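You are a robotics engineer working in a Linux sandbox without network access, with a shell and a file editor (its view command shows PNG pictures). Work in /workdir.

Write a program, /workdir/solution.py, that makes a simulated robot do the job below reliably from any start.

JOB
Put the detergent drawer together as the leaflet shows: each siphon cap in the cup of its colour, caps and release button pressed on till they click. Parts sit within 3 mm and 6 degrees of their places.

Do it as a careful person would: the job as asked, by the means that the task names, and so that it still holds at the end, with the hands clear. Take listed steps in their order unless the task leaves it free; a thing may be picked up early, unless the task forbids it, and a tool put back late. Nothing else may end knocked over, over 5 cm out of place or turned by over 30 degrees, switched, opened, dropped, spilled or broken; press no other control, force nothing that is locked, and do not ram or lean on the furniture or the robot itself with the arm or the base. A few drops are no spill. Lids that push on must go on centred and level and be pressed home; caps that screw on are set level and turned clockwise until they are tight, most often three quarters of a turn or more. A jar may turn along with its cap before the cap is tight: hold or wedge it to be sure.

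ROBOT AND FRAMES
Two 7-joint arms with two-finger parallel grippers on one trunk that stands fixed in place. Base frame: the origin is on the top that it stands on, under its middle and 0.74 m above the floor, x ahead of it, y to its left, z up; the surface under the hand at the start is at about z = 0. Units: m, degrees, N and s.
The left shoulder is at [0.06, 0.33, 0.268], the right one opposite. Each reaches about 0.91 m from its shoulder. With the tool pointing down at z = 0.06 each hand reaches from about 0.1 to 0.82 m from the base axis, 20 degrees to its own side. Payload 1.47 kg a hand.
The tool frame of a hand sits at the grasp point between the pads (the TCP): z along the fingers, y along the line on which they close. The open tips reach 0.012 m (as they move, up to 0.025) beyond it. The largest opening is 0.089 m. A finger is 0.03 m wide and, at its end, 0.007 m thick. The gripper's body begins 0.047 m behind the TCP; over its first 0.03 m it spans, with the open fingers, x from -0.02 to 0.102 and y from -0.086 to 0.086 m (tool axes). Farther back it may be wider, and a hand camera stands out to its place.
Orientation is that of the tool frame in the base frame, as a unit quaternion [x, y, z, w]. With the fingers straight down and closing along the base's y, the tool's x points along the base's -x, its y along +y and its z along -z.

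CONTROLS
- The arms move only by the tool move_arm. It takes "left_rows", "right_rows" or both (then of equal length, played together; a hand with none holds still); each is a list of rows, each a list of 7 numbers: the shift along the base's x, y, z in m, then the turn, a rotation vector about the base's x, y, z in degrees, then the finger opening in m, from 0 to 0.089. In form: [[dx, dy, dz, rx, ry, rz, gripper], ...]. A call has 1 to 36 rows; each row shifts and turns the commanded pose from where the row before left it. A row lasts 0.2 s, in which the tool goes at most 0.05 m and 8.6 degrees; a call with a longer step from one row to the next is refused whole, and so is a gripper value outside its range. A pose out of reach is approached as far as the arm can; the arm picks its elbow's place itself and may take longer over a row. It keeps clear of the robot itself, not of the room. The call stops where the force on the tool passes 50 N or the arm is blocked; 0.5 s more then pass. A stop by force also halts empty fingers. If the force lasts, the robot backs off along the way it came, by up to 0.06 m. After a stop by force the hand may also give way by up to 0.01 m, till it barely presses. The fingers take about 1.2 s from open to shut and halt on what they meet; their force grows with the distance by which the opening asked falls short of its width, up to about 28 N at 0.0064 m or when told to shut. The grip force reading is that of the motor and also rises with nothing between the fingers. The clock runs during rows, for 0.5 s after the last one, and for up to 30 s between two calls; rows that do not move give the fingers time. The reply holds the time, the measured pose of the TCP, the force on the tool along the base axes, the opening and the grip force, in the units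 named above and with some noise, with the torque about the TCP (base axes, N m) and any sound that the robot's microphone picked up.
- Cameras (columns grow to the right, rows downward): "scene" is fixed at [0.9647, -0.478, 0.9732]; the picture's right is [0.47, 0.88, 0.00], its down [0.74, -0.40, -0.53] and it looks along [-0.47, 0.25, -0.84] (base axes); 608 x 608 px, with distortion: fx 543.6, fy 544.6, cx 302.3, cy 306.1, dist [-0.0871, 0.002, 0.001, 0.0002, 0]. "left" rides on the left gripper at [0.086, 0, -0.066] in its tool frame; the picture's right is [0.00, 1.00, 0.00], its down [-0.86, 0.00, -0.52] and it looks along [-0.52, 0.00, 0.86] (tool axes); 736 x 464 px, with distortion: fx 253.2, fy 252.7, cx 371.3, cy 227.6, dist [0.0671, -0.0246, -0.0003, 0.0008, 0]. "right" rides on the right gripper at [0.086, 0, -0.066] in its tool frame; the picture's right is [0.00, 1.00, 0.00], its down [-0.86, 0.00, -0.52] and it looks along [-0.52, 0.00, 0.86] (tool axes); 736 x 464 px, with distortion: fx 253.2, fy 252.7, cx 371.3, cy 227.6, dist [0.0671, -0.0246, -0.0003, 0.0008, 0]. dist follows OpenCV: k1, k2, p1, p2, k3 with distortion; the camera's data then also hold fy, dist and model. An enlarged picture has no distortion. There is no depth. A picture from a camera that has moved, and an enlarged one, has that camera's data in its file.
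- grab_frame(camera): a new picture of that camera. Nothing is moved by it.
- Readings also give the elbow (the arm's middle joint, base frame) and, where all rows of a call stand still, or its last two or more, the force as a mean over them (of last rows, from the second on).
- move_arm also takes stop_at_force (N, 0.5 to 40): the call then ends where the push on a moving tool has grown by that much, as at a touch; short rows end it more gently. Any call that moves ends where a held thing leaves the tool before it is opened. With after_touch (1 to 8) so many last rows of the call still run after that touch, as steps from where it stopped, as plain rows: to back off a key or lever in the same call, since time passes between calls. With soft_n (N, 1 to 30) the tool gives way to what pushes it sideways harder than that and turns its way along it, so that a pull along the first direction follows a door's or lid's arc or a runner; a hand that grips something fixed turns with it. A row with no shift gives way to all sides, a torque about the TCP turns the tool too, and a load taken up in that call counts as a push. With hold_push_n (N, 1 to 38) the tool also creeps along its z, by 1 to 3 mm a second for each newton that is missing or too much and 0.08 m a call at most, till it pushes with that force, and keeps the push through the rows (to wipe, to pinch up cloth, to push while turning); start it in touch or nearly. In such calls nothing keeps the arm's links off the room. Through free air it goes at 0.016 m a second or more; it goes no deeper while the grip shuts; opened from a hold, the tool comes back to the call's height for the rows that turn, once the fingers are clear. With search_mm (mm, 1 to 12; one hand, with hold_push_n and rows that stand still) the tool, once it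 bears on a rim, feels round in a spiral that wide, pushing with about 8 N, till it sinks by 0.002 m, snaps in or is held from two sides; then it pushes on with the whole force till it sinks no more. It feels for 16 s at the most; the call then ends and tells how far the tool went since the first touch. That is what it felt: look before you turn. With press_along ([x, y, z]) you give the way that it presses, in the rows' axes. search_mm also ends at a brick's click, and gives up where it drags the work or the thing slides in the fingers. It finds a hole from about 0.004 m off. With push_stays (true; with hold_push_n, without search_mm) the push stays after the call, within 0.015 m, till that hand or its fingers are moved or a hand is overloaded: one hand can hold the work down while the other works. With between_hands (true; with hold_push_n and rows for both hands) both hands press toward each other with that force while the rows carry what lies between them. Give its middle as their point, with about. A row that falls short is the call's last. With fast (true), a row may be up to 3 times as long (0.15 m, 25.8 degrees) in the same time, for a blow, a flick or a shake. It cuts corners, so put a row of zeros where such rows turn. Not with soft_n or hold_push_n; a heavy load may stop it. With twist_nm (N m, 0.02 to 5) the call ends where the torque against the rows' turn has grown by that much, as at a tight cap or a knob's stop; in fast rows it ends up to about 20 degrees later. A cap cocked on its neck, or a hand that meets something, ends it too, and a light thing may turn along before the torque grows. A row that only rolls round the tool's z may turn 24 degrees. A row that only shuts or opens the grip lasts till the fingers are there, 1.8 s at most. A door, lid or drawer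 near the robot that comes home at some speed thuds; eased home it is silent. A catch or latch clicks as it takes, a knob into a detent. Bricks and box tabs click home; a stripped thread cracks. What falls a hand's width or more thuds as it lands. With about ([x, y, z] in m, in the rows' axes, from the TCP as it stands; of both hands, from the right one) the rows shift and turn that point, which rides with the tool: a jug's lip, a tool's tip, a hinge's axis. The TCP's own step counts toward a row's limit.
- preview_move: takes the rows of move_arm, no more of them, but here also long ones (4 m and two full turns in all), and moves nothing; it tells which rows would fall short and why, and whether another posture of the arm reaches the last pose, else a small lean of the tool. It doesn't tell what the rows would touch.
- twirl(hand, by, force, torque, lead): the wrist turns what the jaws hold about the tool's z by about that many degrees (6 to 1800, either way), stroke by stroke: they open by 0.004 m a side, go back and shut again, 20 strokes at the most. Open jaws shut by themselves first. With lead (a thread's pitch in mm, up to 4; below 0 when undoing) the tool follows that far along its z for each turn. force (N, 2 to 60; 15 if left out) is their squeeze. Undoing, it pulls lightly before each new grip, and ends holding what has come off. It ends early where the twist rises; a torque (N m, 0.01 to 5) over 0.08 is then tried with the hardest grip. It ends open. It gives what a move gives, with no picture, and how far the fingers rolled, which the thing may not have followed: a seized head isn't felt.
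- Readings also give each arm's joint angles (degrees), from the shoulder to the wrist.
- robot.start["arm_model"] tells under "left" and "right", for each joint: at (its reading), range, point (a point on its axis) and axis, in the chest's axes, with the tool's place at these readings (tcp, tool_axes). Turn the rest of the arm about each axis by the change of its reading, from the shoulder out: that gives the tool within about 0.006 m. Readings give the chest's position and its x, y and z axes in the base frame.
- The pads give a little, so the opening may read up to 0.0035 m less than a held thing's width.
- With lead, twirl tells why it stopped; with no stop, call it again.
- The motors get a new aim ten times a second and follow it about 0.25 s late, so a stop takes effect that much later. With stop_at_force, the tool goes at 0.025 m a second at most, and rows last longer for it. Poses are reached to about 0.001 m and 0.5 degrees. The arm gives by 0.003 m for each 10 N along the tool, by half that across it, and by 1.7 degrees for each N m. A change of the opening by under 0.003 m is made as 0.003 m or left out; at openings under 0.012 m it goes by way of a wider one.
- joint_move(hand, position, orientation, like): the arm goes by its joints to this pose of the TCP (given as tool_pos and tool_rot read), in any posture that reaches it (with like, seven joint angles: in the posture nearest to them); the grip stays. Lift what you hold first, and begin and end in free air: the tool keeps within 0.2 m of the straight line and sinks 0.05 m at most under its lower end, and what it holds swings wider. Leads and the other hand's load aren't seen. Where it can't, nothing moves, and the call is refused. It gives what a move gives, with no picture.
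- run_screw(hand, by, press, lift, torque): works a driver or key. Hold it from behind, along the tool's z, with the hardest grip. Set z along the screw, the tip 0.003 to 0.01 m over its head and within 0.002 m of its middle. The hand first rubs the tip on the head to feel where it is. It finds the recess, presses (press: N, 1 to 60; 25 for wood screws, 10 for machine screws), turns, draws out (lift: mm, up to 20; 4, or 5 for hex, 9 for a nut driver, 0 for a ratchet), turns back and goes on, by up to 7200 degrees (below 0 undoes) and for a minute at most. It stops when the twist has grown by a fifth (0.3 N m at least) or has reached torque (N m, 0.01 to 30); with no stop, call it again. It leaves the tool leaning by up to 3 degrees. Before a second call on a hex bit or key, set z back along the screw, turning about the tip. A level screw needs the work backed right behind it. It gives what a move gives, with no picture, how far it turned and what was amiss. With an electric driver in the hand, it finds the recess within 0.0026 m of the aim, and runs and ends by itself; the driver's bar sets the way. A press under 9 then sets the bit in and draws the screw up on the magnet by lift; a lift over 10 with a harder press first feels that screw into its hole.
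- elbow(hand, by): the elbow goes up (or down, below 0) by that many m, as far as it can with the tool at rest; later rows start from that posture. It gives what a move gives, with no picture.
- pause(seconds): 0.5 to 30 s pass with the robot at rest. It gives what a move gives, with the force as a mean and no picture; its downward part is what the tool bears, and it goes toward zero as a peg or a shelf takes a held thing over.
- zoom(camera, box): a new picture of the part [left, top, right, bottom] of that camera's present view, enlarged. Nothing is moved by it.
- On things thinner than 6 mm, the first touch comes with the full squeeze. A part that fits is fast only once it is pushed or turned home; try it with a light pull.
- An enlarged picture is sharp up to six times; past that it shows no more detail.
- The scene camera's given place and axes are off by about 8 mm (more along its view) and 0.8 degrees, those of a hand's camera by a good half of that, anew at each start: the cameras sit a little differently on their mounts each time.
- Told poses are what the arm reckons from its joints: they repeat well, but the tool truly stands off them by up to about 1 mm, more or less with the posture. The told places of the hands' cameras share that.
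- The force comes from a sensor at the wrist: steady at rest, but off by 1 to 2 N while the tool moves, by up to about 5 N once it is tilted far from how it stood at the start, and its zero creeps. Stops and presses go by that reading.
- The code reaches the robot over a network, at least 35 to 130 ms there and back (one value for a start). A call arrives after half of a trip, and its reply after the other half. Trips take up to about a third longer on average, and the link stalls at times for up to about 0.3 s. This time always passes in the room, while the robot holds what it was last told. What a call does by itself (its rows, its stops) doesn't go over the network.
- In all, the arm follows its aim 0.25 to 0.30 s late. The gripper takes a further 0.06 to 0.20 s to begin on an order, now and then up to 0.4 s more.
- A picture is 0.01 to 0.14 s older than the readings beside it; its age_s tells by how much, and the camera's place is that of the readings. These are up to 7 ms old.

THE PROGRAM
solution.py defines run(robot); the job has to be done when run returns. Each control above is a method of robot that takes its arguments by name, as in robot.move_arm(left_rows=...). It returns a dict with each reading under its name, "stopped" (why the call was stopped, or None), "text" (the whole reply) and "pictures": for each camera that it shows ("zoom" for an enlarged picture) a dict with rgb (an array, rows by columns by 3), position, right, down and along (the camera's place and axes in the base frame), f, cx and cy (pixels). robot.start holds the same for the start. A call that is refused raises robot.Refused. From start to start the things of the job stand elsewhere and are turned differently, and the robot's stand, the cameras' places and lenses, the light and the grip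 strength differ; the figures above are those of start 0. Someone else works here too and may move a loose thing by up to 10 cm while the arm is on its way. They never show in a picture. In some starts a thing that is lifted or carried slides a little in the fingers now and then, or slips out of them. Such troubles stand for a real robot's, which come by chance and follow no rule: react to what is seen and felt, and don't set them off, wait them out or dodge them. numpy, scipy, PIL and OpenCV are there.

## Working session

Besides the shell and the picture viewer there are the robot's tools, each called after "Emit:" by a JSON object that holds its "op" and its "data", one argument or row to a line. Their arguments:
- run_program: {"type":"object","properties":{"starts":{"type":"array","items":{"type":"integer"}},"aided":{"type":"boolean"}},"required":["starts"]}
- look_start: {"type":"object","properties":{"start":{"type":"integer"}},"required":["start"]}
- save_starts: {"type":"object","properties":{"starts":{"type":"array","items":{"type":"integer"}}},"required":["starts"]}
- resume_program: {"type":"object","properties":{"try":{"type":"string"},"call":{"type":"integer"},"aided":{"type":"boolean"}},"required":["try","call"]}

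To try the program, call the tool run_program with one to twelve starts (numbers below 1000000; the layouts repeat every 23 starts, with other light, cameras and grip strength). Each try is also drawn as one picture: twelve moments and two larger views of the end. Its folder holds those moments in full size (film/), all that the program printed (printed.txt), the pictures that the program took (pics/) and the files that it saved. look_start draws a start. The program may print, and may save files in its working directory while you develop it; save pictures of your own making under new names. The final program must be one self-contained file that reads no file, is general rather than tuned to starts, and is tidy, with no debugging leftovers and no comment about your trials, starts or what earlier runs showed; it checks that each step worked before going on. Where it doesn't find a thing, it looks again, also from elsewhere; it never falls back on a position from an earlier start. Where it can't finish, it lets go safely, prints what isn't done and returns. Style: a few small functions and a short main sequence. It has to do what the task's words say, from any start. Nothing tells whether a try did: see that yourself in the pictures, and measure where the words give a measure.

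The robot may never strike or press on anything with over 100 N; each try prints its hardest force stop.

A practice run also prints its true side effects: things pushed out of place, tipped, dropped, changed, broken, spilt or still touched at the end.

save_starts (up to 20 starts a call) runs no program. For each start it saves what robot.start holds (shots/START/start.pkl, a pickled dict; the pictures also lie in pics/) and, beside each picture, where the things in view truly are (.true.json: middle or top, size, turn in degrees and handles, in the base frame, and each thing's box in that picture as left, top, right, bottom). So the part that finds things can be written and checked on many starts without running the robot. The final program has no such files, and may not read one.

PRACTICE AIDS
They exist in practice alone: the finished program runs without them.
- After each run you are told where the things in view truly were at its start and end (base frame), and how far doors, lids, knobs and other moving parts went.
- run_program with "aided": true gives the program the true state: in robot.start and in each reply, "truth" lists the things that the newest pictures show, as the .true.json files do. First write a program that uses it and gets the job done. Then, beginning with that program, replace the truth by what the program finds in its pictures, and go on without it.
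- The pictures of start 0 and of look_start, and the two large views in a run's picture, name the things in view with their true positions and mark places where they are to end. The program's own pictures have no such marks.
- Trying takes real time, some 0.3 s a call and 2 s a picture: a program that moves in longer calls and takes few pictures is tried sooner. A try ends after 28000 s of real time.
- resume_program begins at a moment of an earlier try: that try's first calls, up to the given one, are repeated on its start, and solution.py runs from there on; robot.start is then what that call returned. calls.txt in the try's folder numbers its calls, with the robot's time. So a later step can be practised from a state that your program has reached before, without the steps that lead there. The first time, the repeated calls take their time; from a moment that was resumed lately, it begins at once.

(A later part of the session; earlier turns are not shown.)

View /workdir/tmp/v.png

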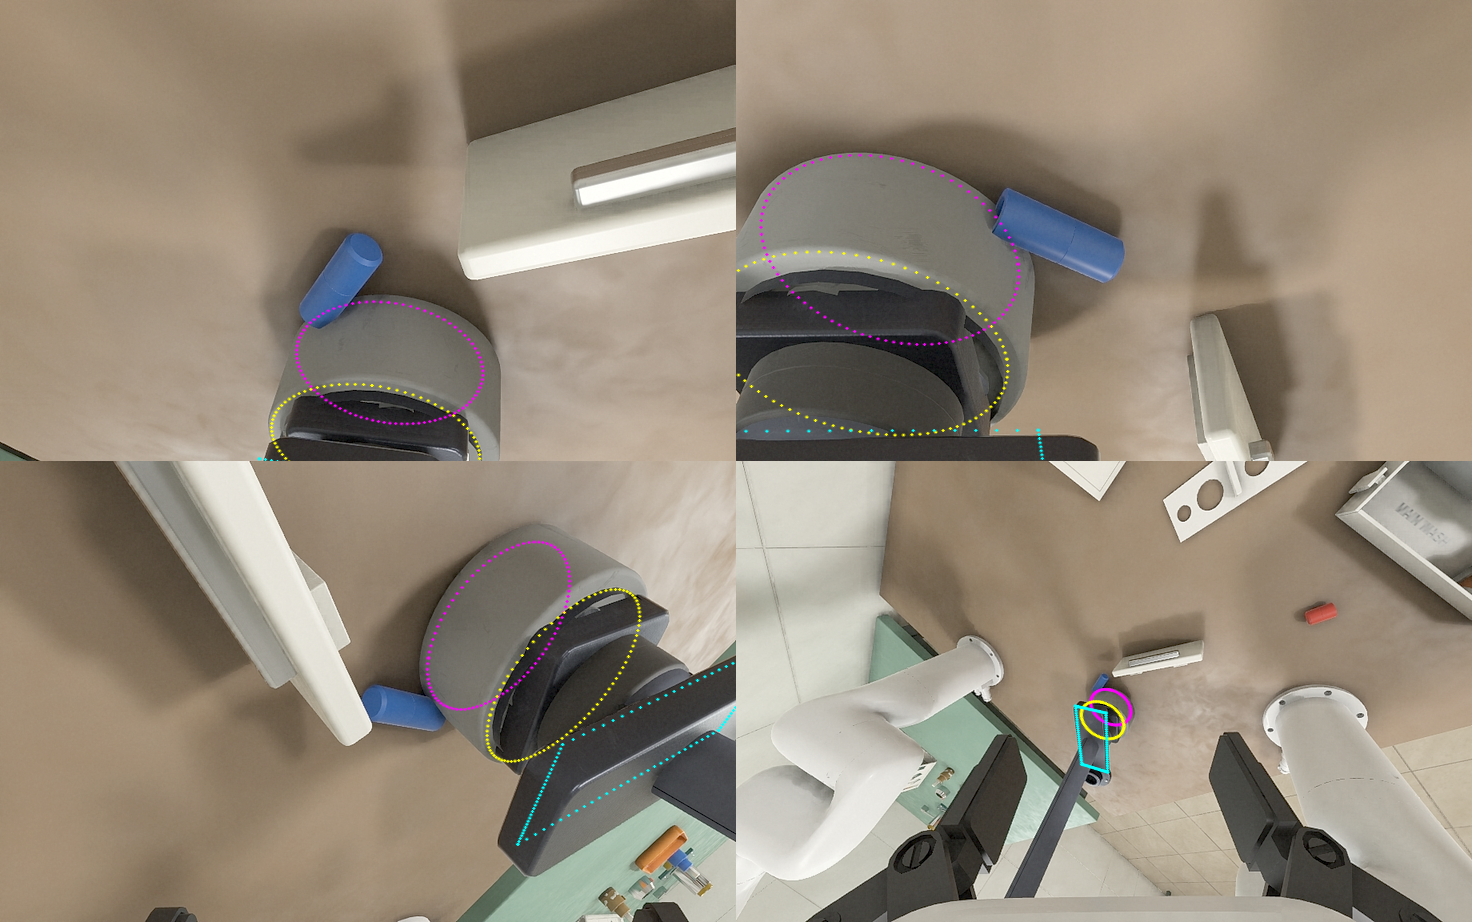

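```bash
cd /workdir && ls && wc -l src/*.py sol.py && cat src/a_base.py
```

```text
__pycache__
build.sh
dev.py
pics
runs
shots
sol.py
sol_clean_042.py
solution.py
src
src_bak_027
src_bak_029
src_bak_031
src_bak_035
src_bak_040
src_bak_049
start0
tmp
   360 src/a_base.py
   355 src/b_robot.py
   435 src/c_vision.py
   336 src/d_scene.py
   268 src/e_plan.py
   286 src/f_job.py
   142 src/tail.py
  2040 sol.py
  4222 total
"""Puts the detergent drawer together as its leaflet shows. Lengths are in mm, angles in degrees.

Each part is found by fitting a model of its edges to the hand camera's pictures. A grasp is planned that suits
both where the part lies and where it belongs, with a set-down between if need be. The part is lined up in the
hand against the drawer, lowered by feel, and checked by sight.
"""
import contextlib
import itertools
import time
from collections import namedtuple

import cv2
import numpy as np
from scipy.optimize import least_squares
from scipy.spatial import ConvexHull
from scipy.spatial.transform import Rotation

# ---------------------------------------------------------------- geometry

X, Y, Z = np.eye(3)
CORNERS = np.array(list(itertools.product((-1, 1), repeat=3)))
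inv = np.linalg.inv
chance = np.random.default_rng(0)


class Setback(Exception):
    """A step did not work."""


class NoWay(Setback):
    """The arm finds no way to a posture."""


class OutOfReach(Setback):
    """The working arm does not reach a part where it lies."""


def persist(step, tries=3):
    """Does a step again after a setback, till the tries are used up."""
    for _ in range(tries - 1):
        try:
            return step()
        except Setback as setback:
            print(setback)
    return step()


def norm(v):
    return np.sqrt((v * v).sum(-1))


def unit(v):
    return v / np.maximum(norm(v), 1e-9)[..., None]


def pose(place=(0, 0, 0), turn=(0, 0, 0)):
    """4 x 4 matrices from places and rotation vectors."""
    place, turn = np.broadcast_arrays(np.asarray(place, float), np.asarray(turn, float))
    T = np.zeros(place.shape[:-1] + (4, 4))
    T[..., :3, :3] = Rotation.from_rotvec(np.radians(turn).reshape(-1, 3)).as_matrix().reshape(place.shape + (3,))
    T[..., :3, 3], T[..., 3, 3] = place, 1
    return T


def spins(step, axis=Z):
    return pose(turn=np.arange(0, 360, step)[:, None] * axis)


def raised(T, height):
    return pose(np.multiply.outer(height, Z)) @ T


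def carry(T, points):
    return np.atleast_2d(points) @ T[..., :3, :3].swapaxes(-1, -2) + T[..., None, :3, 3]


def difference(A, B):
    """The shift and the turn, in the base's axes, that take pose A to pose B."""
    R = B[..., :3, :3] @ A[..., :3, :3].swapaxes(-1, -2)
    turn = np.degrees(Rotation.from_matrix(R.reshape(-1, 3, 3)).as_rotvec()).reshape(R.shape[:-1])
    return B[..., :3, 3] - A[..., :3, 3], turn


def heading_of(T):
    return np.degrees(np.arctan2(T[1, 0], T[0, 0]))


def moved(T, shift, turn, about):
    """Pose T turned about a point and shifted, in the base's axes."""
    return pose(about + shift, turn) @ pose(-about) @ T


def as_boxes(rows):
    """Rows of (x0, x1, y0, y1, z0, z1) as rows of (middle, half size)."""
    ends = np.array([row[:6] for row in rows], float).reshape(-1, 3, 2)
    return np.stack([ends.mean(2), np.ptp(ends, axis=2) / 2], 1)


def corners(boxes):
    return (boxes[:, :1] + boxes[:, 1:] * CORNERS).reshape(-1, 3)


def bounds(points):
    return as_boxes([np.c_[points.min(0), points.max(0)].ravel()])


def lowest(T, boxes):
    return carry(T, corners(boxes))[..., 2].min(-1)


def box_gap(boxes, T, others):
    """How far the boxes, placed by each pose T, stay from the other boxes at least."""
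    own = T[:, :3, :3].swapaxes(1, 2)
    crossed = unit(np.cross(own[:, :, None], np.eye(3)).reshape(-1, 9, 3) + 1e-6)
    axes = np.concatenate([own, np.broadcast_to(np.eye(3), own.shape), crossed], 1).swapaxes(1, 2)
    apart = abs((carry(T, boxes[:, 0]) @ axes)[:, :, None] - (others[:, 0] @ axes)[:, None])
    reach = (boxes[:, 1] @ abs(own @ axes))[:, :, None] + (others[:, 1] @ abs(axes))[:, None]
    return (apart - reach).max(3).min((1, 2))


def ball_gap(points, radii, boxes):
    """How far each set of balls stays from the boxes."""
    return np.min([(norm(np.maximum(abs(points - middle) - half, 0)) - radii).min(-1) for middle, half in boxes], 0)


def hidden(points, eye, boxes):
    """Which points have one of the boxes between them and the eye."""
    slope = 1 / (eye - points + 1e-9)[:, None]
    middle, half = (boxes[:, 0] - points[:, None]) * slope, (boxes[:, 1] - .45) * abs(slope)
    enter, leave = (middle - half).max(2), (middle + half).min(2)
    return (enter < leave) & (leave > 0) & (enter < 1)


# ---------------------------------------------------------------- the things

def box_edges(boxes, bevels):
    """Points along the boxes' edges, as rows of (point, stretch of edge, normal, normal, radius, box number)."""
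    for number, ((middle, half), bevel) in enumerate(zip(boxes, bevels)):
        for axis, i, j in itertools.product(range(3), (-1, 1), (-1, 1)):
            along, u, v = np.roll(np.eye(3), -axis, 0)
            count = int(np.clip(half[axis] / 2, 1, 25))
            for t in (np.arange(count) + .5) / count * 2 - 1:
                point = middle + (half - bevel) * (t * along + i * u + j * v)
                beside = point + (bevel + .4 * np.array([[1, -1], [-1, 1], [1, 1]])) @ [i * u, j * v]
                if not (abs(beside[:, None] - boxes[:, 0]) < boxes[:, 1]).all(2).any():
                    yield [*point, *along * 2 * half / count, *i * u, *j * v, bevel, number]


def round_edges(x, y, outline):
    """The same for the rims and flanks of a turned shape, whose outline is a list of (radius, z)."""
    steps = unit(np.diff(outline, axis=0))
    for (radius, z), before, after in zip(outline[1:], steps, steps[1:]):
        if before[0] * after[1] > before[1] * after[0]:
            for out in spins(15)[:, :3, 0]:
                yield [*[x, y, z] + radius * out, *np.cross(Z, out) * radius / 3, *before[1] * out - before[0] * Z,
                       *after[1] * out - after[0] * Z, 0, -1]
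    for (radius, low), (upper, high) in zip(outline, outline[1:]):
        if radius == upper:
            for z, i, j in itertools.product(np.arange(low + 1.5, high, 3), (-1, 1), (-1, 1)):
                yield [x, y, z, *3 * Z, *i * X, *j * Y, radius, -2]


class Thing:
    """A shape of bevelled boxes and turned pieces.

    T is its pose when last seen, and its riders move with it. A thing that is astray may lie in any way. Up to the
    height sunk it may be hidden by a holder that has not been found yet.
    """

    def __init__(self, name, colour, boxes=(), rounds=(), symmetry=360):
        self.name, self.colour = name, colour
        self.T, self.known, self.astray, self.riders, self.sunk = None, False, False, [], -np.inf
        self.twins = spins(symmetry)
        shafts = [(x, y, r, low, top) for x, y, outline in rounds
                  for (r, low), (upper, _), (_, top) in zip(outline, outline[1:], outline[2:])
                  if r == upper and top > low]
        self.boxes, self.cores = (as_boxes([*boxes, *[(x - k * r, x + k * r, y - k * r, y + k * r, low, top)
                                                      for x, y, r, low, top in shafts]]) for k in (1, .7))
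        self.solids = [corners(box[None]) for box in self.boxes[:len(boxes)]]
        self.solids += [np.vstack([r * spins(30)[:, :3, 0] + [x, y, z] for z in ends]) for x, y, r, *ends in shafts]
        self.edges = np.array([*box_edges(self.boxes[:len(boxes)], [box[6] for box in boxes]),
                               *[row for shape in rounds for row in round_edges(*shape)]])
        self.outer = bounds(corners(self.boxes))
        self.middle, self.radius = self.outer[0, 0], norm(self.outer[0, 1])
        self.weight = np.average(self.boxes[:, 0], 0, self.boxes[:, 1].prod(1))
        self.rests = self.stable_rests()

    def stable_rests(self):
        """The different poses in which the thing can stay on a table, upright first."""
        planes = ConvexHull(corners(self.boxes)).equations
        rests = []
        for *down, offset in sorted(planes.tolist(), key=lambda plane: (round(plane[2], 3), plane[0])):
            rest = pose(-offset * Z, np.degrees(Rotation.align_vectors([-Z], [down])[0].as_rotvec()))
            height = carry(rest, self.weight)[0, 2]
            foot = self.weight + height * (np.array(down) + .13 * spins(45)[:, :3, 0] @ rest[:3, :3])
            known = any((self.twins[:, :3, :3] @ down @ -other[2, :3]).max() > .999 for other in rests)
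            if (foot @ planes[:, :3].T + planes[:, 3]).max() < .01 and not known:
                rests.append(rest)
        return rests

    def centre(self, T=None):
        return carry(self.T if T is None else T, self.middle)[..., 0, :]

    def spot(self):
        """The place to look at for the thing, if it now rests on the table."""
        return self.centre() * [1, 1, 0] + 18 * Z

    def seen_at(self, T):
        for rider in self.riders:
            rider.T = T @ inv(self.T) @ rider.T
        self.T, self.known = T, True

    def twin(self, T, near):
        """Of the poses that are the same as T by symmetry, the one most like near."""
        options = T @ self.twins
        return options[(options[:, :3, :3] * near[:3, :3]).sum((1, 2)).argmax()]

    def flips(self, T):
        """Pose T, and the thing turned end for end in that place."""
        turns = [0 * Z, 180 * X, 180 * Y, 180 * Z][:4 if len(self.twins) == 1 else 2]
        return T @ pose(self.middle, turns) @ pose(-self.middle)

    def apart(self, A, B):
        """How far the thing's corners lie apart in two poses."""
        return norm(carry(A - self.twin(B, A), corners(self.outer))).max()

    def edges_facing(self, eyes, rows=slice(None)):
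        """For eyes in the thing's frame: its edge points, their normals, which are outline, and which face the eye."""
        points, tangents, first, second = self.edges[rows, :12].reshape(-1, 4, 3).swapaxes(0, 1)
        radius, number = self.edges[rows, 12:].T
        rays = unit(points - eyes)
        facing = (first * rays).sum(-1), (second * rays).sum(-1)
        outline = facing[0] * facing[1] < 0
        across = unit(np.cross(tangents, rays))
        across *= np.sign((across * (first + second)).sum(-1))[..., None]
        normals = np.where(outline[..., None], across, unit(first + second))
        crease = (np.maximum(*facing) < -.1) & (number > -2) & (radius < 2)
        return points + radius[:, None] * normals, normals, outline, outline | crease

    def edges_seen(self, T, eye):
        """At pose T: the edge points that show from the eye, their tangents and normals, and which are outline."""
        eye = carry(inv(T), eye)[0]
        points, normals, outline, shown = self.edges_facing(eye)
        foreign = self.edges[:, 13:] != np.arange(len(self.cores))
        shown &= ~(hidden(points + .2 * normals, eye, self.cores) & foreign).any(1)
        R = T[:3, :3].T
        return carry(T, points[shown]), self.edges[shown, 3:6] @ R, normals[shown] @ R, outline[shown]


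class Part(Thing):
    """A thing to be fitted.

    seat is its place in the frame of its host, entry how high over the seat it first meets the host, and drop how
    high over the seat it may be let go. Each handle is a closing axis, a box by which the part can be held, and a cost.
    """

    def __init__(self, name, colour, host, seat, entry, drop, handles, clicks=False, **shape):
        super().__init__(name, colour, **shape)
        self.host, self.seat, self.entry, self.drop = host, seat, entry, drop
        self.handles, self.clicks = handles, clicks
        self.stands = list(self.rests)

    def home(self):
        return self.host.T @ self.seat

    def falls(self):
        """The ways in which the part stays balanced or topples when let go at a tilt, as poses from first to last."""
        for frame in pose(turn=[0 * Z, 90 * Z, 90 * Y]):
            turns = pose(turn=np.arange(-180, 540)[:, None] * X) @ frame @ pose(-self.weight)
            heights = -lowest(turns, self.boxes)
            rolled = pose(np.c_[0 * heights, -np.radians(heights.cumsum()), heights]) @ turns
            crests = np.flatnonzero(np.diff(np.sign(np.diff(heights))) < 0) + 1
            for start in range(180, 540, 15):
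                before, after = crests[crests <= start].max(), crests[crests > start].min()
                end = before + heights[before:after].argmin()
                if end == start or before + 8 < start < after - 8:
                    yield rolled[np.linspace(start, end, 6).astype(int)]


def tray(x, y, height, floor):
    return [(-x, 3 - x, -y, y, 0, height, .5), (x - 3, x, -y, y, 0, height, .5),
            (3 - x, x - 3, -y, 3 - y, 0, height, .5), (3 - x, x - 3, y - 3, y, 0, height, .5),
            (3 - x, x - 3, 3 - y, y - 3, 0, floor, .5)]


def post(radius, low, high):
    return [(radius, low), (radius, high - 1), (radius - 1, high)]


def make_drawer():
    boxes = tray(100, 60, 46, 4) + [(x - 1.5, x + 1.5, 9, 57, 4, 16, .5) for x in (54, -6, -90)]
    for s in (-1, 1):
        boxes += [(91 * end, 97 * end, 2.4 * s, 5.4 * s, 4, 46, .5) for end in (-1, 1)]
        boxes += [(40 + 2.4 * s, 40 + 5.4 * s, -57, -51, 4, 46, .5), (40 + 2.4 * s, 40 + 5.4 * s, -51, -8, 4, 14, .5),
                  (-104, -100, 36 * s - 3, 36 * s + 3, 0, 42, .5), (-107, -104, 36 * s - 7, 36 * s + 7, 0, 42, .5)]
    drawer = Thing('drawer', 'white', boxes, [(76, 31, post(9, 4, 26) + post(4, 26, 38) + [(0, 38)])])
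    del drawer.rests[1:]
    return drawer


def make_block():
    rails = [(-60, 60, y + 2.4 * s, y + 9 * s, 8, 20, .5) for y in (-22, 22) for s in (-1, 1)]
    return Thing('block', 'table', [(-75, 75, -36, 36, 0, 8, .5), *rails], symmetry=180)


def make_plate(name, colour, drawer, seat, x, height, tab, top):
    boxes = [(-x, x, -2, 2, 0, height, .5), (-tab, tab, -2, 2, height, top, .5)]
    handles = [(0, boxes[1], 0), (1, (-tab, tab, -2, 2, 0, top), 4), (2, (-tab, tab, -2, 2, 0, top), 3)]
    handles += [(0, boxes[0], 2)] if x < 40 else []
    part = Part(name, colour, drawer, seat, 42, 12, handles, boxes=boxes, symmetry=180)
    part.rests.insert(0, pose(8 * Z))
    return part


def make_cup(name, colour, drawer, seat, x, stem):
    handles = [(0, (s * x, s * (x - 3), -16, 16, 14, 32), 0) for s in (-1, 1)]
    handles += [(1, (stem - 4, stem + 4, -4, 4, 8, 25), 0)]
    handles += [(axis, (-x, x, -26.5, 26.5, 0, 32), 1) for axis in (0, 1)]
    shape = dict(boxes=tray(x, 26.5, 32, 3), rounds=[(stem, 0, post(4, 3, 26) + [(0, 26)])])
    return Part(name, colour, drawer, seat, 56, 9, handles, **shape)


def make_cap(name, colour, host, seat, radius, length, entry):
    outline = [(4.3, 3), (4.3, .9), (5.2, 0), (radius, 0), (radius, length - 1.5), (radius - 1.5, length), (0, length)]
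    handles = [(1, (-4, 4, -radius, radius, length - 20, length - 1.5), 0), (1, (-4, 4, -radius, radius, 0, 20), 3),
               (2, (-6, 6, -6, 6, 0, length), 4)]
    return Part(name, colour, host, seat, entry, 9, handles, clicks=True, rounds=[(0, 0, outline)], symmetry=1)


def make_cover(drawer):
    boxes = [(-70, 70, -26.5, 26.5, 0, 4, 0), (1, 7, -18, 18, 4, 18, 1.3)]
    holes = [(x, 0, [(r + 1, 4), (r, 4), (r, 0), (r + 1, 0)])
             for x, r in ((-54, 8.7), (-22, 14.8), (28, 11.8), (55, 8.7))]
    handles = [(0, boxes[1], 0), (1, boxes[1], 3)] + [(1, (x - 20, x + 20, -26.5, 26.5, 0, 4), 3) for x in (-50, 0, 50)]
    return Part('cover', 'white', drawer, pose([-18, 29.5, 36]), 24, 6, handles, boxes=boxes, rounds=holes)


def make_front(drawer):
    boxes = [(-12, 0, -70, 70, 0, 58, 2.5), (-19, -12, -40, 40, 42, 50, 1)]
    for y in (-36, 36):
        boxes += [(0, 7, y + 3.6 * s, y + 10.4 * s, 0, 42, 0) for s in (-1, 1)]
        boxes += [(0, 7, y - 10.4, y + 10.4, 42, 45, 0)]
    handles = [(0, (-19, 0, -16, 16, 42, 50), 0)] + [(0, (-12, 0, y - 16, y + 16, 40, 56), 0) for y in (-52, 0, 52)]
    handles += [(1, boxes[1], 2), (2, (-10, -2, -16, 16, 0, 58), 2)]
    handles += [(1, (0, 7, y - 10.4, y + 10.4, 15, 45), 2) for y in (-36, 36)]
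    return Part('front', 'white', drawer, pose([-107.4, 0, .5]), 46, 8, handles, boxes=boxes)


def make_parts(drawer):
    """The parts in the leaflet's order."""
    blue = make_cup('blue cup', 'blue', drawer, pose([-48, 29.5, 4]), 40, -24)
    green = make_cup('green cup', 'green', drawer, pose([24, 29.5, 4]), 28, 13)
    return [make_plate('divider', 'white', drawer, pose([0, 0, 4]), 96.5, 42, 16, 56),
            make_plate('flap', 'orange', drawer, pose([40, -29.5, 4], 90 * Z), 27, 38, 12, 54),
            blue, green,
            make_cap('blue cap', 'blue', blue, pose([-24, 0, 4]), 8, 44, 22),
            make_cap('green cap', 'green', green, pose([13, 0, 4]), 8, 44, 22),
            make_cover(drawer),
            make_cap('button', 'red', drawer, pose([76, 31, 26]), 9, 26, 13),
            make_front(drawer)]
```

```bash
cd /workdir && cat src/e_plan.py
```

```text
# ---------------------------------------------------------------- planning

PLAY = 8
Grasp = namedtuple('Grasp', 'tool width cost')
Stand = namedtuple('Stand', 'first last down_cost up_cost')


def grasps_of(part):
    """The ways to hold a part: the tool's poses in the part's frame, the widths, and costs for a poor hold."""
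    found, least_area = [], 36 if len(part.twins) > 2 else 9
    for axis, box, extra in part.handles:
        middle, half = as_boxes([box])[0]
        width, face = 2 * half[axis], np.where(np.arange(3) == axis, 0, half)
        patch = np.unique(np.array(list(itertools.product(np.linspace(-.93, .93, 14), repeat=3))) * face, axis=0)
        upright = pose(turn=[-90 * Z, 0 * Z, 90 * X][axis]) @ spins(180)[:, None] @ spins(15, Y)
        turns, depth, aside = (np.array(column) for column in zip(*itertools.product(
            upright.reshape(-1, 4, 4), range(3, 19, 2), range(-12, 13, 6))))
        tip = fingertip(width)
        tools = turns @ pose(np.c_[aside, 0 * depth, depth - tip - abs(turns[:, :3, 2]) @ face])
        local = carry(inv(tools), patch)
        on_pad = (abs(local[..., 0]) < 15.5) & (abs(local[..., 2] - tip + 19) < 18.5)
        area = on_pad.mean(1) * 4 * face[face > 0].prod()
        tools = pose(middle) @ tools
        free = box_gap(hand_boxes(width, min(89, width + PLAY)), tools, part.boxes) > .25
        off_middle = abs(aside) / 40 + norm((middle - part.middle)[:2]) / 50
        cost = extra + 12 / np.sqrt(area + .1) + 90 / depth ** 2 + off_middle
        found += [Grasp(tools[k], width, cost[k]) for k in np.flatnonzero(free & (area > least_area))]
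    return Grasp(*map(np.array, zip(*found)))


class Planner:
    """Weighs the ways to bring one part to its seat. All costs are infinite for what cannot be done."""

    def __init__(self, bench, part):
        self.bench, self.part, self.grasps = bench, part, grasps_of(part)
        self.twins = part.twins[::15] if len(part.twins) > 2 else part.twins
        self.arm, self.regrasp, self.daring, self.roomy, self.fetched = bench.arm, 3, False, False, False
        self.onward = self.direct = self.stand_cost = self.next_stand = None
        self.stands, self.used = [self.stand(np.array([rest]), 0) for rest in part.stands], []

    def stand(self, poses, risk):
        """A way to put the part down, given by its poses from being let go till it lies still."""
        every = np.arange(len(self.grasps.cost))
        down, up = (self.by_width(self.lean_cost, T @ self.grasps.tool, every) for T in poses[[0, -1]])
        for T in poses[1:4]:
            live = np.flatnonzero(np.isfinite(down))
            down[live] += self.by_width(self.touch_cost, inv(T) @ poses[0] @ self.grasps.tool[live], live)
        return Stand(*pose(-self.part.centre(poses[-1]) * [1, 1, 0]) @ poses[[0, -1]], down + risk, up)

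    def dare(self):
        """From now on the part may also be balanced on an edge, or toppled."""
        if not self.daring:
            self.stands += [self.stand(poses, 4 if (poses[0] == poses[-1]).all() else 8) for poses in self.part.falls()]
        self.daring = True

    def lean_cost(self, tools, boxes):
        """The cost of the tool's lean, on a bare table."""
        lean = np.degrees(np.arccos(np.clip(-tools[:, 2, 2], -1, 1)))
        height = lowest(tools, boxes)
        cost = (lean / 45) ** 2 + lean / 60 + (9 * tools[:, 2, 1]) ** 2 + 4 * (height < .6)
        return np.where((lean < 52) & (height > -1.2), cost, np.inf)

    def crowd_cost(self, tools, boxes):
        """The cost of coming near the other things."""
        gap = np.full(len(tools), 50.)
        for other in self.bench.others(self.part):
            local = inv(other.T) @ tools
            near = np.flatnonzero(box_gap(boxes, local, other.outer) < 12) if norm(local[:, :3, 3]).min() < 350 else []
            if len(near):
                gap[near] = np.minimum(gap[near], box_gap(boxes, local[near], other.boxes))
        return np.where(gap > .8, 1 / np.maximum(gap, .8), np.inf)

    def touch_cost(self, local, boxes):
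        """Infinite for the tool poses in the part's frame at which the hand meets the part."""
        return np.where(box_gap(boxes, local, self.part.boxes) > 0, 0, np.inf)

    def overhang_cost(self, tools, which):
        """Infinite for the grasps where the part itself is in the way of the hand coming straight down."""
        into_part = self.grasps.tool[which] @ inv(tools)
        return sum(self.by_width(self.touch_cost, into_part @ raised(tools, height), which) for height in (9, 20, 35))

    def place_cost(self, tools, boxes):
        cost = self.lean_cost(tools, boxes)
        live = np.isfinite(cost)
        if live.any():
            cost[live] += self.crowd_cost(tools[live], boxes)
        return cost

    def by_width(self, cost_of, tools, which):
        """A cost for the tool poses of the grasps numbered in which, each with the hand opened for that grasp."""
        cost, widths = np.empty(len(tools)), self.grasps.width[which]
        for width in np.unique(widths):
            cost[widths == width] = cost_of(tools[widths == width], hand_boxes(width, min(89, width + PLAY)))
        return cost

    def reach(self, tools, boxes, under=45):
        return self.bench.arm.reach(tools, boxes, HEADROOM + under - tools[:, 2, 3].clip(max=HEADROOM + under - 1))

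    def reach_cost(self, tools, boxes):
        """The cost of the arm's posture; nearly equal poses are worked out only once."""
        keys = np.round(tools[:, :3].reshape(len(tools), -1) / ([.1, .1, .1, 25] * 3))
        _, first, back = np.unique(keys, axis=0, return_index=True, return_inverse=True)
        return self.reach(tools[first], boxes)[1][back.ravel()]

    def release_heights(self, tools, boxes):
        """For tool poses that seat the part: how high over them the fingers have room to let go, and the cost."""
        heights = np.arange(0, self.part.drop + 1, 3)
        cost = np.array([self.place_cost(raised(tools, height), boxes) + height / 8 for height in heights])
        return heights[cost.argmin(0)], cost.min(0) + 2 * self.lean_cost(raised(tools, 50), boxes)

    def pairs(self, T, cost):
        """The tool poses of the grasps with a finite cost, for all twins of the part's pose T; and their numbers."""
        which = np.flatnonzero(np.isfinite(cost))
        return (T @ self.twins[:, None] @ self.grasps.tool[which]).reshape(-1, 4, 4), np.tile(which, len(self.twins))

    def seating_cost(self):
        """What it costs to seat the part directly with each grasp."""
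        grasps, part = self.grasps, self.part
        steep = -grasps.tool[:, 2, 2] > (.99 if part.stands[0][2, 2] > .99 else .7)
        tools, which = self.pairs(part.home(), np.where(steep, 0, np.inf))
        cost = self.by_width(lambda *args: self.release_heights(*args)[1], tools, which)
        live = np.isfinite(cost)
        if live.any():
            cost[live] += self.by_width(self.reach_cost, raised(tools[live], -3), which[live])
        direct = np.full(len(grasps.cost), np.inf)
        np.minimum.at(direct, which, cost)
        return direct

    def look_ahead(self):
        """Works out what it costs to seat the part from each grasp on, directly or by way of set-downs."""
        if self.bench.arm is self.arm:
            self.direct = self.seating_cost()
        _, _, down, up = map(np.array, zip(*self.stands))
        self.onward = self.direct
        for _ in range(4):
            self.stand_cost = (up + self.grasps.cost + self.onward).min(1)
            self.onward = np.minimum(self.direct, (down + self.stand_cost[:, None]).min(0) + self.regrasp)
        self.next_stand = (down + self.stand_cost[:, None]).argmin(0)

    def best_pick(self, T):
        """The best grasp on the part at pose T: its cost to the end, its number and the tool's pose.

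        roomy then tells whether the hand would have room for any grasp, within reach or not.
        """
        tools, which = self.pairs(T, self.onward)
        cost = self.by_width(self.lean_cost, tools, which) + (self.grasps.cost + self.onward)[which]
        best, self.roomy = (np.inf, None, None), False
        order = np.argsort(cost)[:np.isfinite(cost).sum()]
        for chunk in (order[k:k + 150] for k in range(0, len(order), 150)):
            if cost[chunk[0]] + 1 > best[0]:
                break
            total = cost[chunk] + self.by_width(self.crowd_cost, tools[chunk], which[chunk])
            total += self.overhang_cost(tools[chunk], which[chunk])
            chunk, total = chunk[np.isfinite(total)], total[np.isfinite(total)]
            if len(chunk):
                self.roomy = True
                total += self.by_width(self.reach_cost, tools[chunk], which[chunk])
                if total.min() < best[0]:
                    best = total.min(), which[chunk[total.argmin()]], tools[chunk[total.argmin()]]
        return best

    def held(self):
        """The number of the grasp that is most like the present hold."""
        arm = self.bench.arm
        shift, turn = difference(self.grasps.tool, inv(arm.grip))
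        return (norm(shift) / 2 + norm(turn) + abs(self.grasps.width - arm.width)).argmin()

    def shun(self, number, cost):
        """Makes a grasp that has failed, and those turned like it, dearer."""
        turns = self.grasps.tool[:, :3, :3]
        self.grasps.cost[(turns * turns[number]).sum((1, 2)) > 2.99] += cost

    def best_seating(self):
        """For the part as it is held: the posture over the seat and the height at which to let go, or None."""
        arm, part = self.bench.arm, self.part
        tools = part.home() @ self.twins @ inv(arm.grip)
        boxes = hand_boxes(arm.width, arm.width + PLAY)
        heights, cost = self.release_heights(tools, boxes)
        postures, reach_cost = arm.reach(raised(tools, heights), arm.boxes())
        best = (cost + reach_cost).argmin()
        return (postures[best], heights[best]) if np.isfinite(cost + reach_cost)[best] else None

    def best_press(self):
        """The pose of the shut hand that bears on the seated part from above, and the posture over it; or None."""
        part, boxes = self.part, hand_boxes(0, 0)
        on_top = np.array([Z] if part.clicks else [Z, Z + .7 * Y, Z - .7 * Y])
        tops = (part.boxes[:, 0] + part.boxes[:, 1] * on_top[:, None]).reshape(-1, 3)
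        local = (pose(tops + fingertip(0) * Z)[:, None] @ spins(30) @ DOWN).reshape(-1, 4, 4)
        tools = part.twin(part.home(), part.T) @ local
        cost = self.crowd_cost(tools, boxes) + norm(local[:, :2, 3] - part.middle[:2]) / 20 - local[:, 2, 3] / 20
        live = np.flatnonzero(np.isfinite(cost) & (box_gap(boxes, raised(local, 2), part.boxes) > 1.5))
        postures, reach_cost = self.reach(tools[live], boxes) if len(live) else (None, [np.inf])
        best = (cost[live] + reach_cost).argmin() if len(live) else 0
        return (tools[live[best]], postures[best]) if np.isfinite(reach_cost[best]) else None

    def beside(self, spin):
        """Poses of the shut hand, at many leans, from which a push along the x axis of spin meets the part."""
        part, boxes = self.part, hand_boxes(0, 0)
        hands = (LEANS[:, None] @ spins(90) @ DOWN).reshape(-1, 4, 4)
        tips = carry(hands, fingertip(0) * Z)[:, 0]
        hands = pose(-np.c_[tips[:, :2], lowest(hands, boxes)]) @ hands
        hands = (pose([-6 * Y, 0 * Y, 6 * Y])[:, None] @ hands).reshape(-1, 4, 4)
        foot = pose([*part.centre()[:2], lowest(part.T, part.cores) + 2.5]) @ spin
        tools = foot @ pose(-np.arange(part.radius + 45, 0, -2)[:, None] * X)[:, None] @ hands
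        free = box_gap(boxes[:4], (inv(part.T) @ tools).reshape(-1, 4, 4), part.boxes).reshape(len(tools), -1) > 1
        return tools[(free.cumprod(0).sum(0) - 1).clip(0), np.arange(len(hands))]

    def best_push(self):
        """The shut hand's pose beside the part, the posture over it, and a push toward more room; or None."""
        part, boxes, pushes = self.part, hand_boxes(0, 0), []
        for spin in spins(15):
            tools, way = self.beside(spin), pose(np.outer([0, 10, 20, 30], spin[:3, 0]))
            cost = sum(self.crowd_cost(step @ tools, boxes) for step in way) + 4 * (1 + tools[:, 2, 2])
            cost += self.crowd_cost(raised(way[1:] @ part.T, 3), part.cores).sum() + chance.uniform(0, 3)
            tools, cost = tools[np.isfinite(cost)], cost[np.isfinite(cost)]
            if len(cost):
                postures, reach_cost = self.reach(tools, boxes)
                cost += reach_cost + self.reach(way[-1] @ tools, boxes)[1]
                pushes.append((cost.min(), tools[cost.argmin()], postures[cost.argmin()], way[-1]))
        pushes = sorted((push for push in pushes if np.isfinite(push[0])), key=lambda push: push[0])[:5]
        totals = [cost + min(self.best_pick(shift @ part.T)[0], 40) for cost, *_, shift in pushes]
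        return pushes[np.argmin(totals)][1:] if pushes else None

    def free_spots(self, shunned):
        """A few roomy places on the table that lie well within the arm's reach."""
        bench = self.bench
        spots = np.array(list(itertools.product(range(0, 800, 25), range(-800, 800, 25), [0])), float)
        spots = spots[bench.inside(spots) > self.part.radius + 100]
        solids = [(other.T, other.outer) for other in bench.others(self.part)] + bench.arm.room
        room = np.min([ball_gap(carry(inv(T), spots[:, None] + 15 * Z), 0, boxes) for T, boxes in solids], 0)
        room = np.minimum(room, norm(spots) - 100)
        stretch = np.maximum(0, abs(norm(spots - bench.arm.base) - 400) - 80)
        score = np.minimum(room, self.part.radius + 80) - stretch / 2
        score -= norm(spots - self.part.centre()) / 25 + sum(50 * (norm(spots - spot) < 60) for spot in shunned)
        for _ in range(8):
            best = score.argmax()
            yield spots[best]
            score[norm(spots - spots[best]) < 60] = -np.inf

    def best_set_down(self):
        """For the part as it is held: the posture over a good place to put it, and its first and last pose there."""
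        arm, index = self.bench.arm, self.next_stand[self.held()]
        self.regrasp += 2
        self.look_ahead()
        best, good = (np.inf, None), min(self.stand_cost[index], 99) + 3
        for rank, spot in enumerate(self.free_spots([spot for spot, used in self.used if used == index])):
            firsts, lasts = (pose(spot) @ spins(30) @ T for T in self.stands[index][:2])
            tools = firsts @ inv(arm.grip)
            boxes = np.vstack([hand_boxes(arm.width, min(89, arm.width + PLAY)), arm.boxes()[-1:]])
            postures, cost = arm.reach(tools, boxes)
            cost += 5 * self.crowd_cost(tools, boxes + [0 * Z, [4, 4, 0]]) + rank / 5
            for k in np.argsort(cost)[:np.isfinite(cost).sum()]:
                total = cost[k] + min(self.best_pick(lasts[k])[0], 99)
                if total < best[0]:
                    best = total, postures[k], firsts[k], lasts[k]
                good += .15
                if best[0] < good:
                    break
            if best[0] < good:
                break
        if best[1] is None:
            self.dare()
            self.look_ahead()
            raise Setback('no place to put it down')
        self.used.append((self.part.centre(best[3]) * [1, 1, 0], index))
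        return best[1:]
```

```bash
cd /workdir && cat src/f_job.py
```

```text
# ---------------------------------------------------------------- handling

TOUCH = 5
IN_PLACE = 2.5


def approach(bench, planner):
    """Brings the hand over the part and makes sure of its pose. Returns the grasp's number and the tool's pose."""
    arm, part = bench.arm, planner.part
    for _ in range(6):
        planner.look_ahead()
        cost, number, tool = planner.best_pick(part.T)
        if np.isinf(cost):
            if planner.daring:
                break
            planner.dare()
            continue
        width, planned = planner.grasps.width[number], part.T
        postures, cost = planner.reach(tool[None], hand_boxes(width, min(89, width + PLAY)))
        if np.isfinite(cost[0]):
            if arm.clearance(postures, arm.boxes())[0] < 15:
                arm.open_to(width + PLAY)
            arm.travel(postures[0])
            stayed = bench.look(part)
            if part.apart(planned, part.T) > 4:
                continue
            if not stayed:
                arm.travel(postures[0])
            tool = part.twin(part.T, planned) @ inv(planned) @ tool
            if arm.can_dip(tool):
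                return number, tool
            arm.bar(postures[0])
        planner.shun(number, 3)
    roomy = planner.roomy
    pushing = (planner.fetched or not roomy) and not over_seat(part) and planner.best_push()
    if roomy and not pushing:
        raise OutOfReach('it is out of reach')
    part.known, part.astray = False, True
    if pushing:
        push(arm, *pushing)
    raise Setback('the fingers had no room to take it')


def push(arm, tool, posture, shift):
    """Pushes a part out of a corner with the shut fingertips."""
    arm.open_to(0)
    arm.travel(posture)
    if arm.can_dip(tool) and arm.move(tool, 25, stop_at_force=TOUCH):
        arm.move(shift @ tool, 15, stop_at_force=4)
    arm.withdraw()


def pick_up(bench, planner):
    """Takes the part and lifts it."""
    arm, part = bench.arm, planner.part
    number, tool = approach(bench, planner)
    width, grip = planner.grasps.width[number], inv(planner.grasps.tool[number])
    part.T = before = tool @ grip
    planner.shun(number, .2)
    fingers = carry(tool, corners(hand_boxes(width, min(89, width + PLAY))[:2]))
    clear = carry(part.T, corners(part.outer))[:, 2].max() - fingers[:, 2].min() + 8
    arm.opening = min(89, width + PLAY)
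    arm.move(raised(tool, clear), 50)
    if not bench.track(part, [2 * UNMOVED, ON_TABLE * .6]) or part.apart(before, part.T) > 4:
        part.known = False
        planner.shun(number, .5)
        raise Setback('it is not where it was')
    tool = part.twin(part.T, before) @ inv(grip)
    if norm(difference(arm.T, tool)[0][:2]) > 1.2 or abs(arm.width - arm.opening) > 1.5:
        arm.move(raised(tool, clear))
    part.known, part.astray = False, True
    if not arm.move(tool, 20, stop_at_force=TOUCH) and norm(difference(arm.T, tool)[0]) > 3.5:
        raise Setback('the hand met something on its way down')
    arm.open_to(0)
    if not -4 < arm.width - width < 2.5 or arm.width < .6:
        raise Setback('the fingers missed it')
    arm.load, arm.grip, arm.held = part, grip, arm.width
    part.known, part.astray = True, False
    if over_seat(part):
        draw_out(bench)
    arm.rise()
    bench.track_load()


def draw_out(bench):
    """Lifts the held part off its seat. If the drawer comes along, puts it back and lets go."""
    arm, part, start = bench.arm, bench.arm.load, bench.arm.T
    arm.move(raised(start, max(30, part.home()[2, 3] + part.entry + 4 - part.T[2, 3])), 30)
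    if not bench.track(bench.drawer, [UNMOVED, ON_TABLE * .6]):
        arm.move(start, 15, stop_at_force=8)
        part.known, part.astray = False, True
        let_go(arm)
        raise Setback('it sticks in the drawer')


def let_go(arm):
    """Opens the fingers a little and draws them straight up."""
    arm.load = None
    if arm.opening < 80:
        arm.open_to(arm.width + PLAY)
    arm.withdraw()


def set_down(bench, planner):
    """Puts the held part on a free place, so that it can be taken anew."""
    arm, part = bench.arm, planner.part
    posture, target, last = planner.best_set_down()
    arm.travel(posture)
    for height in (12, 3):
        part.known = bench.track_load()
        height = height if part.known else 40
        if not arm.move(raised(part.twin(target, part.T) @ inv(arm.grip), height), 80, stop_at_force=8):
            break
    arm.move(raised(arm.T, -3 - height), 4 + height / 4, stop_at_force=2)
    part.T = part.twin(last, part.T)
    if not part.known or part.apart(target, last) > 1:
        part.known, part.astray = False, True
    let_go(arm)


def line_up(bench, part, offset):
    """Holds the part at an offset from its seat, by sight of both."""
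    arm = bench.arm
    for _ in range(4):
        bench.track_drawer()
        view = bench.view_of(part, *[part.host] * (part.host is not bench.drawer))
        if part.host is not bench.drawer:
            bench.track(part.host, [SNUG], view)
        if not bench.track_load(view):
            return False
        target = pose(offset) @ part.twin(part.home(), part.T)
        off = part.apart(part.T, target)
        if off > .5:
            arm.move(target @ inv(arm.grip), 80)
        if off < 3:
            return True


def lower(arm, depth):
    """Lowers the held part by feel, and wiggles it where it catches. Tells whether it went down by depth."""
    goal = arm.T[2, 3] - depth
    for size in (1, 1.5, 2, None):
        arm.move(raised(arm.T, goal - arm.T[2, 3]), 6, stop_at_force=2.5)
        if arm.T[2, 3] < goal + 2.5 or not size:
            return arm.T[2, 3] < goal + 4
        arm.wiggle(size, 2.5)
        arm.move(raised(arm.T, 1.5))


def insert(bench, part, posture, height):
    """Lowers the held part into its seat and lets go there, or where it jams past halfway. Tells whether it went in.

    Later attempts aim a little nearer to the camera and farther from it, as that is what the camera tells least well.
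    """
    arm, height = bench.arm, max(height, 6 * part.clicks)
    arm.travel(posture)
    for aside in (0, 2, -2):
        if not line_up(bench, part, aside * unit(arm.T[:3, 0] * [1, 1, 0]) + (part.entry + 4) * Z):
            break
        down = lower(arm, part.entry + 4 - height)
        bench.track_load()
        if over_seat(part, 1 if down else .5):
            let_go(arm)
            return True
        draw_out(bench)
    return False


def over_seat(part, share=1):
    """Whether the part stands about straight in its seat, with at most that share of the way in still to go."""
    home = part.twin(part.home(), part.T)
    shift = part.centre() - part.centre(home)
    return norm(shift[:2]) < 4 and shift[2] < share * part.entry and norm(difference(home, part.T)[1]) < 7


def press(arm, part, tool, posture):
    """Presses the part home with the shut fingertips. Tells whether it clicked, or was felt at the right height."""
    above = max(0, part.T[2, 3] - part.home()[2, 3]) + 6
    arm.open_to(0)
    arm.travel(posture)
    arm.move(raised(tool, above), 40)
    for force in (25, 40, None) if part.clicks else (10, 25):
        arm.move(raised(arm.T, tool[2, 3] - 20 - arm.T[2, 3]), 8, **{'stop_at_force': force} if force else {})
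        home = arm.clicked or abs(arm.T[2, 3] - tool[2, 3]) < 2
        if arm.clicked or home and not part.clicks:
            break
    arm.withdraw()
    return home


def look_at_seat(bench, part):
    """Measures the drawer and a part that should be in its seat. Tells whether the part was seen."""
    bench.track_drawer()
    tries = [(part.twin(part.home(), part.T), SNUG, 0), (part.T, LOOSE, 1), (part.T, ASKEW, 1)]
    found = best_fit(bench.view_of(part, margin=12), part, tries, bench.others(part))
    if found.quality > SEEN:
        part.seen_at(found.T)
    return found.quality > SEEN


def settle(bench, planner):
    """Makes sure that a part over its seat is home: by sight, and by pressing if it has to click or is in doubt."""
    part = planner.part
    seen = look_at_seat(bench, part)
    if not seen or part.clicks or part.apart(part.T, part.home()) > IN_PLACE:
        pressing = over_seat(part) and planner.best_press()
        if not (pressing and press(bench.arm, part, *pressing)):
            part.known, part.astray = seen and not pressing, True
            return False
        part.T = part.twin(part.home(), part.T)
    bench.drawer.riders.append(part)
    return True


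def fetch(bench, planner):
    """Has the other arm move the part to where the working arm can take it."""
    planner.fetched = True
    try:
        bench.change_arms()
        if (bench.arm.mount == np.eye(4)).all():
            bench.calibrate()
        pick_up(bench, planner)
        set_down(bench, planner)
    finally:
        put_away(bench.arm)
        bench.change_arms()


def fit_part(bench, part):
    """Works on one part till it is seen in its seat."""
    arm, planner = bench.arm, Planner(bench, part)
    for _ in range(16):
        try:
            bench.find([bench.drawer] if part.astray or arm.load else [bench.drawer, part])
            if not (part.known or arm.load):
                bench.find_stray(part)
            if not arm.load and over_seat(part) and settle(bench, planner):
                return
            if not arm.load:
                try:
                    pick_up(bench, planner)
                except OutOfReach:
                    fetch(bench, planner)
                    continue
            number = planner.held()
            direct = planner.direct[number] < planner.onward[number] + .5
            seating = direct and planner.best_seating()
            if not (seating and insert(bench, part, *seating)):
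                planner.shun(number, 2 * direct)
                set_down(bench, planner)
        except (Setback, bench.robot.Refused) as setback:
            print(f'{part.name}: {setback}')
            recover(arm)
    raise Setback(f'the {part.name} could not be fitted')


def recover(arm):
    """Gets the hand clear after a setback."""
    with contextlib.suppress(Setback):
        if arm.load:
            return arm.rise()
    with contextlib.suppress(Setback):
        if not arm.load:
            let_go(arm)


def put_away(arm):
    """Lowers whatever the hand still holds till it rests on something, and lets go."""
    with contextlib.suppress(Setback):
        if arm.load:
            arm.move(raised(arm.T, -arm.T[2, 3]), 12, stop_at_force=3)
            arm.load.known, arm.load = False, None
    recover(arm)


def run(robot):
    bench = Bench(robot)
    try:
        bench.take_stock()
        for part in bench.parts:
            fit_part(bench, part)
    except (Setback, robot.Refused) as setback:
        print(f'{setback}; not done:', ', '.join(part.name for part in bench.parts if part not in bench.drawer.riders))
    put_away(bench.arm)
```

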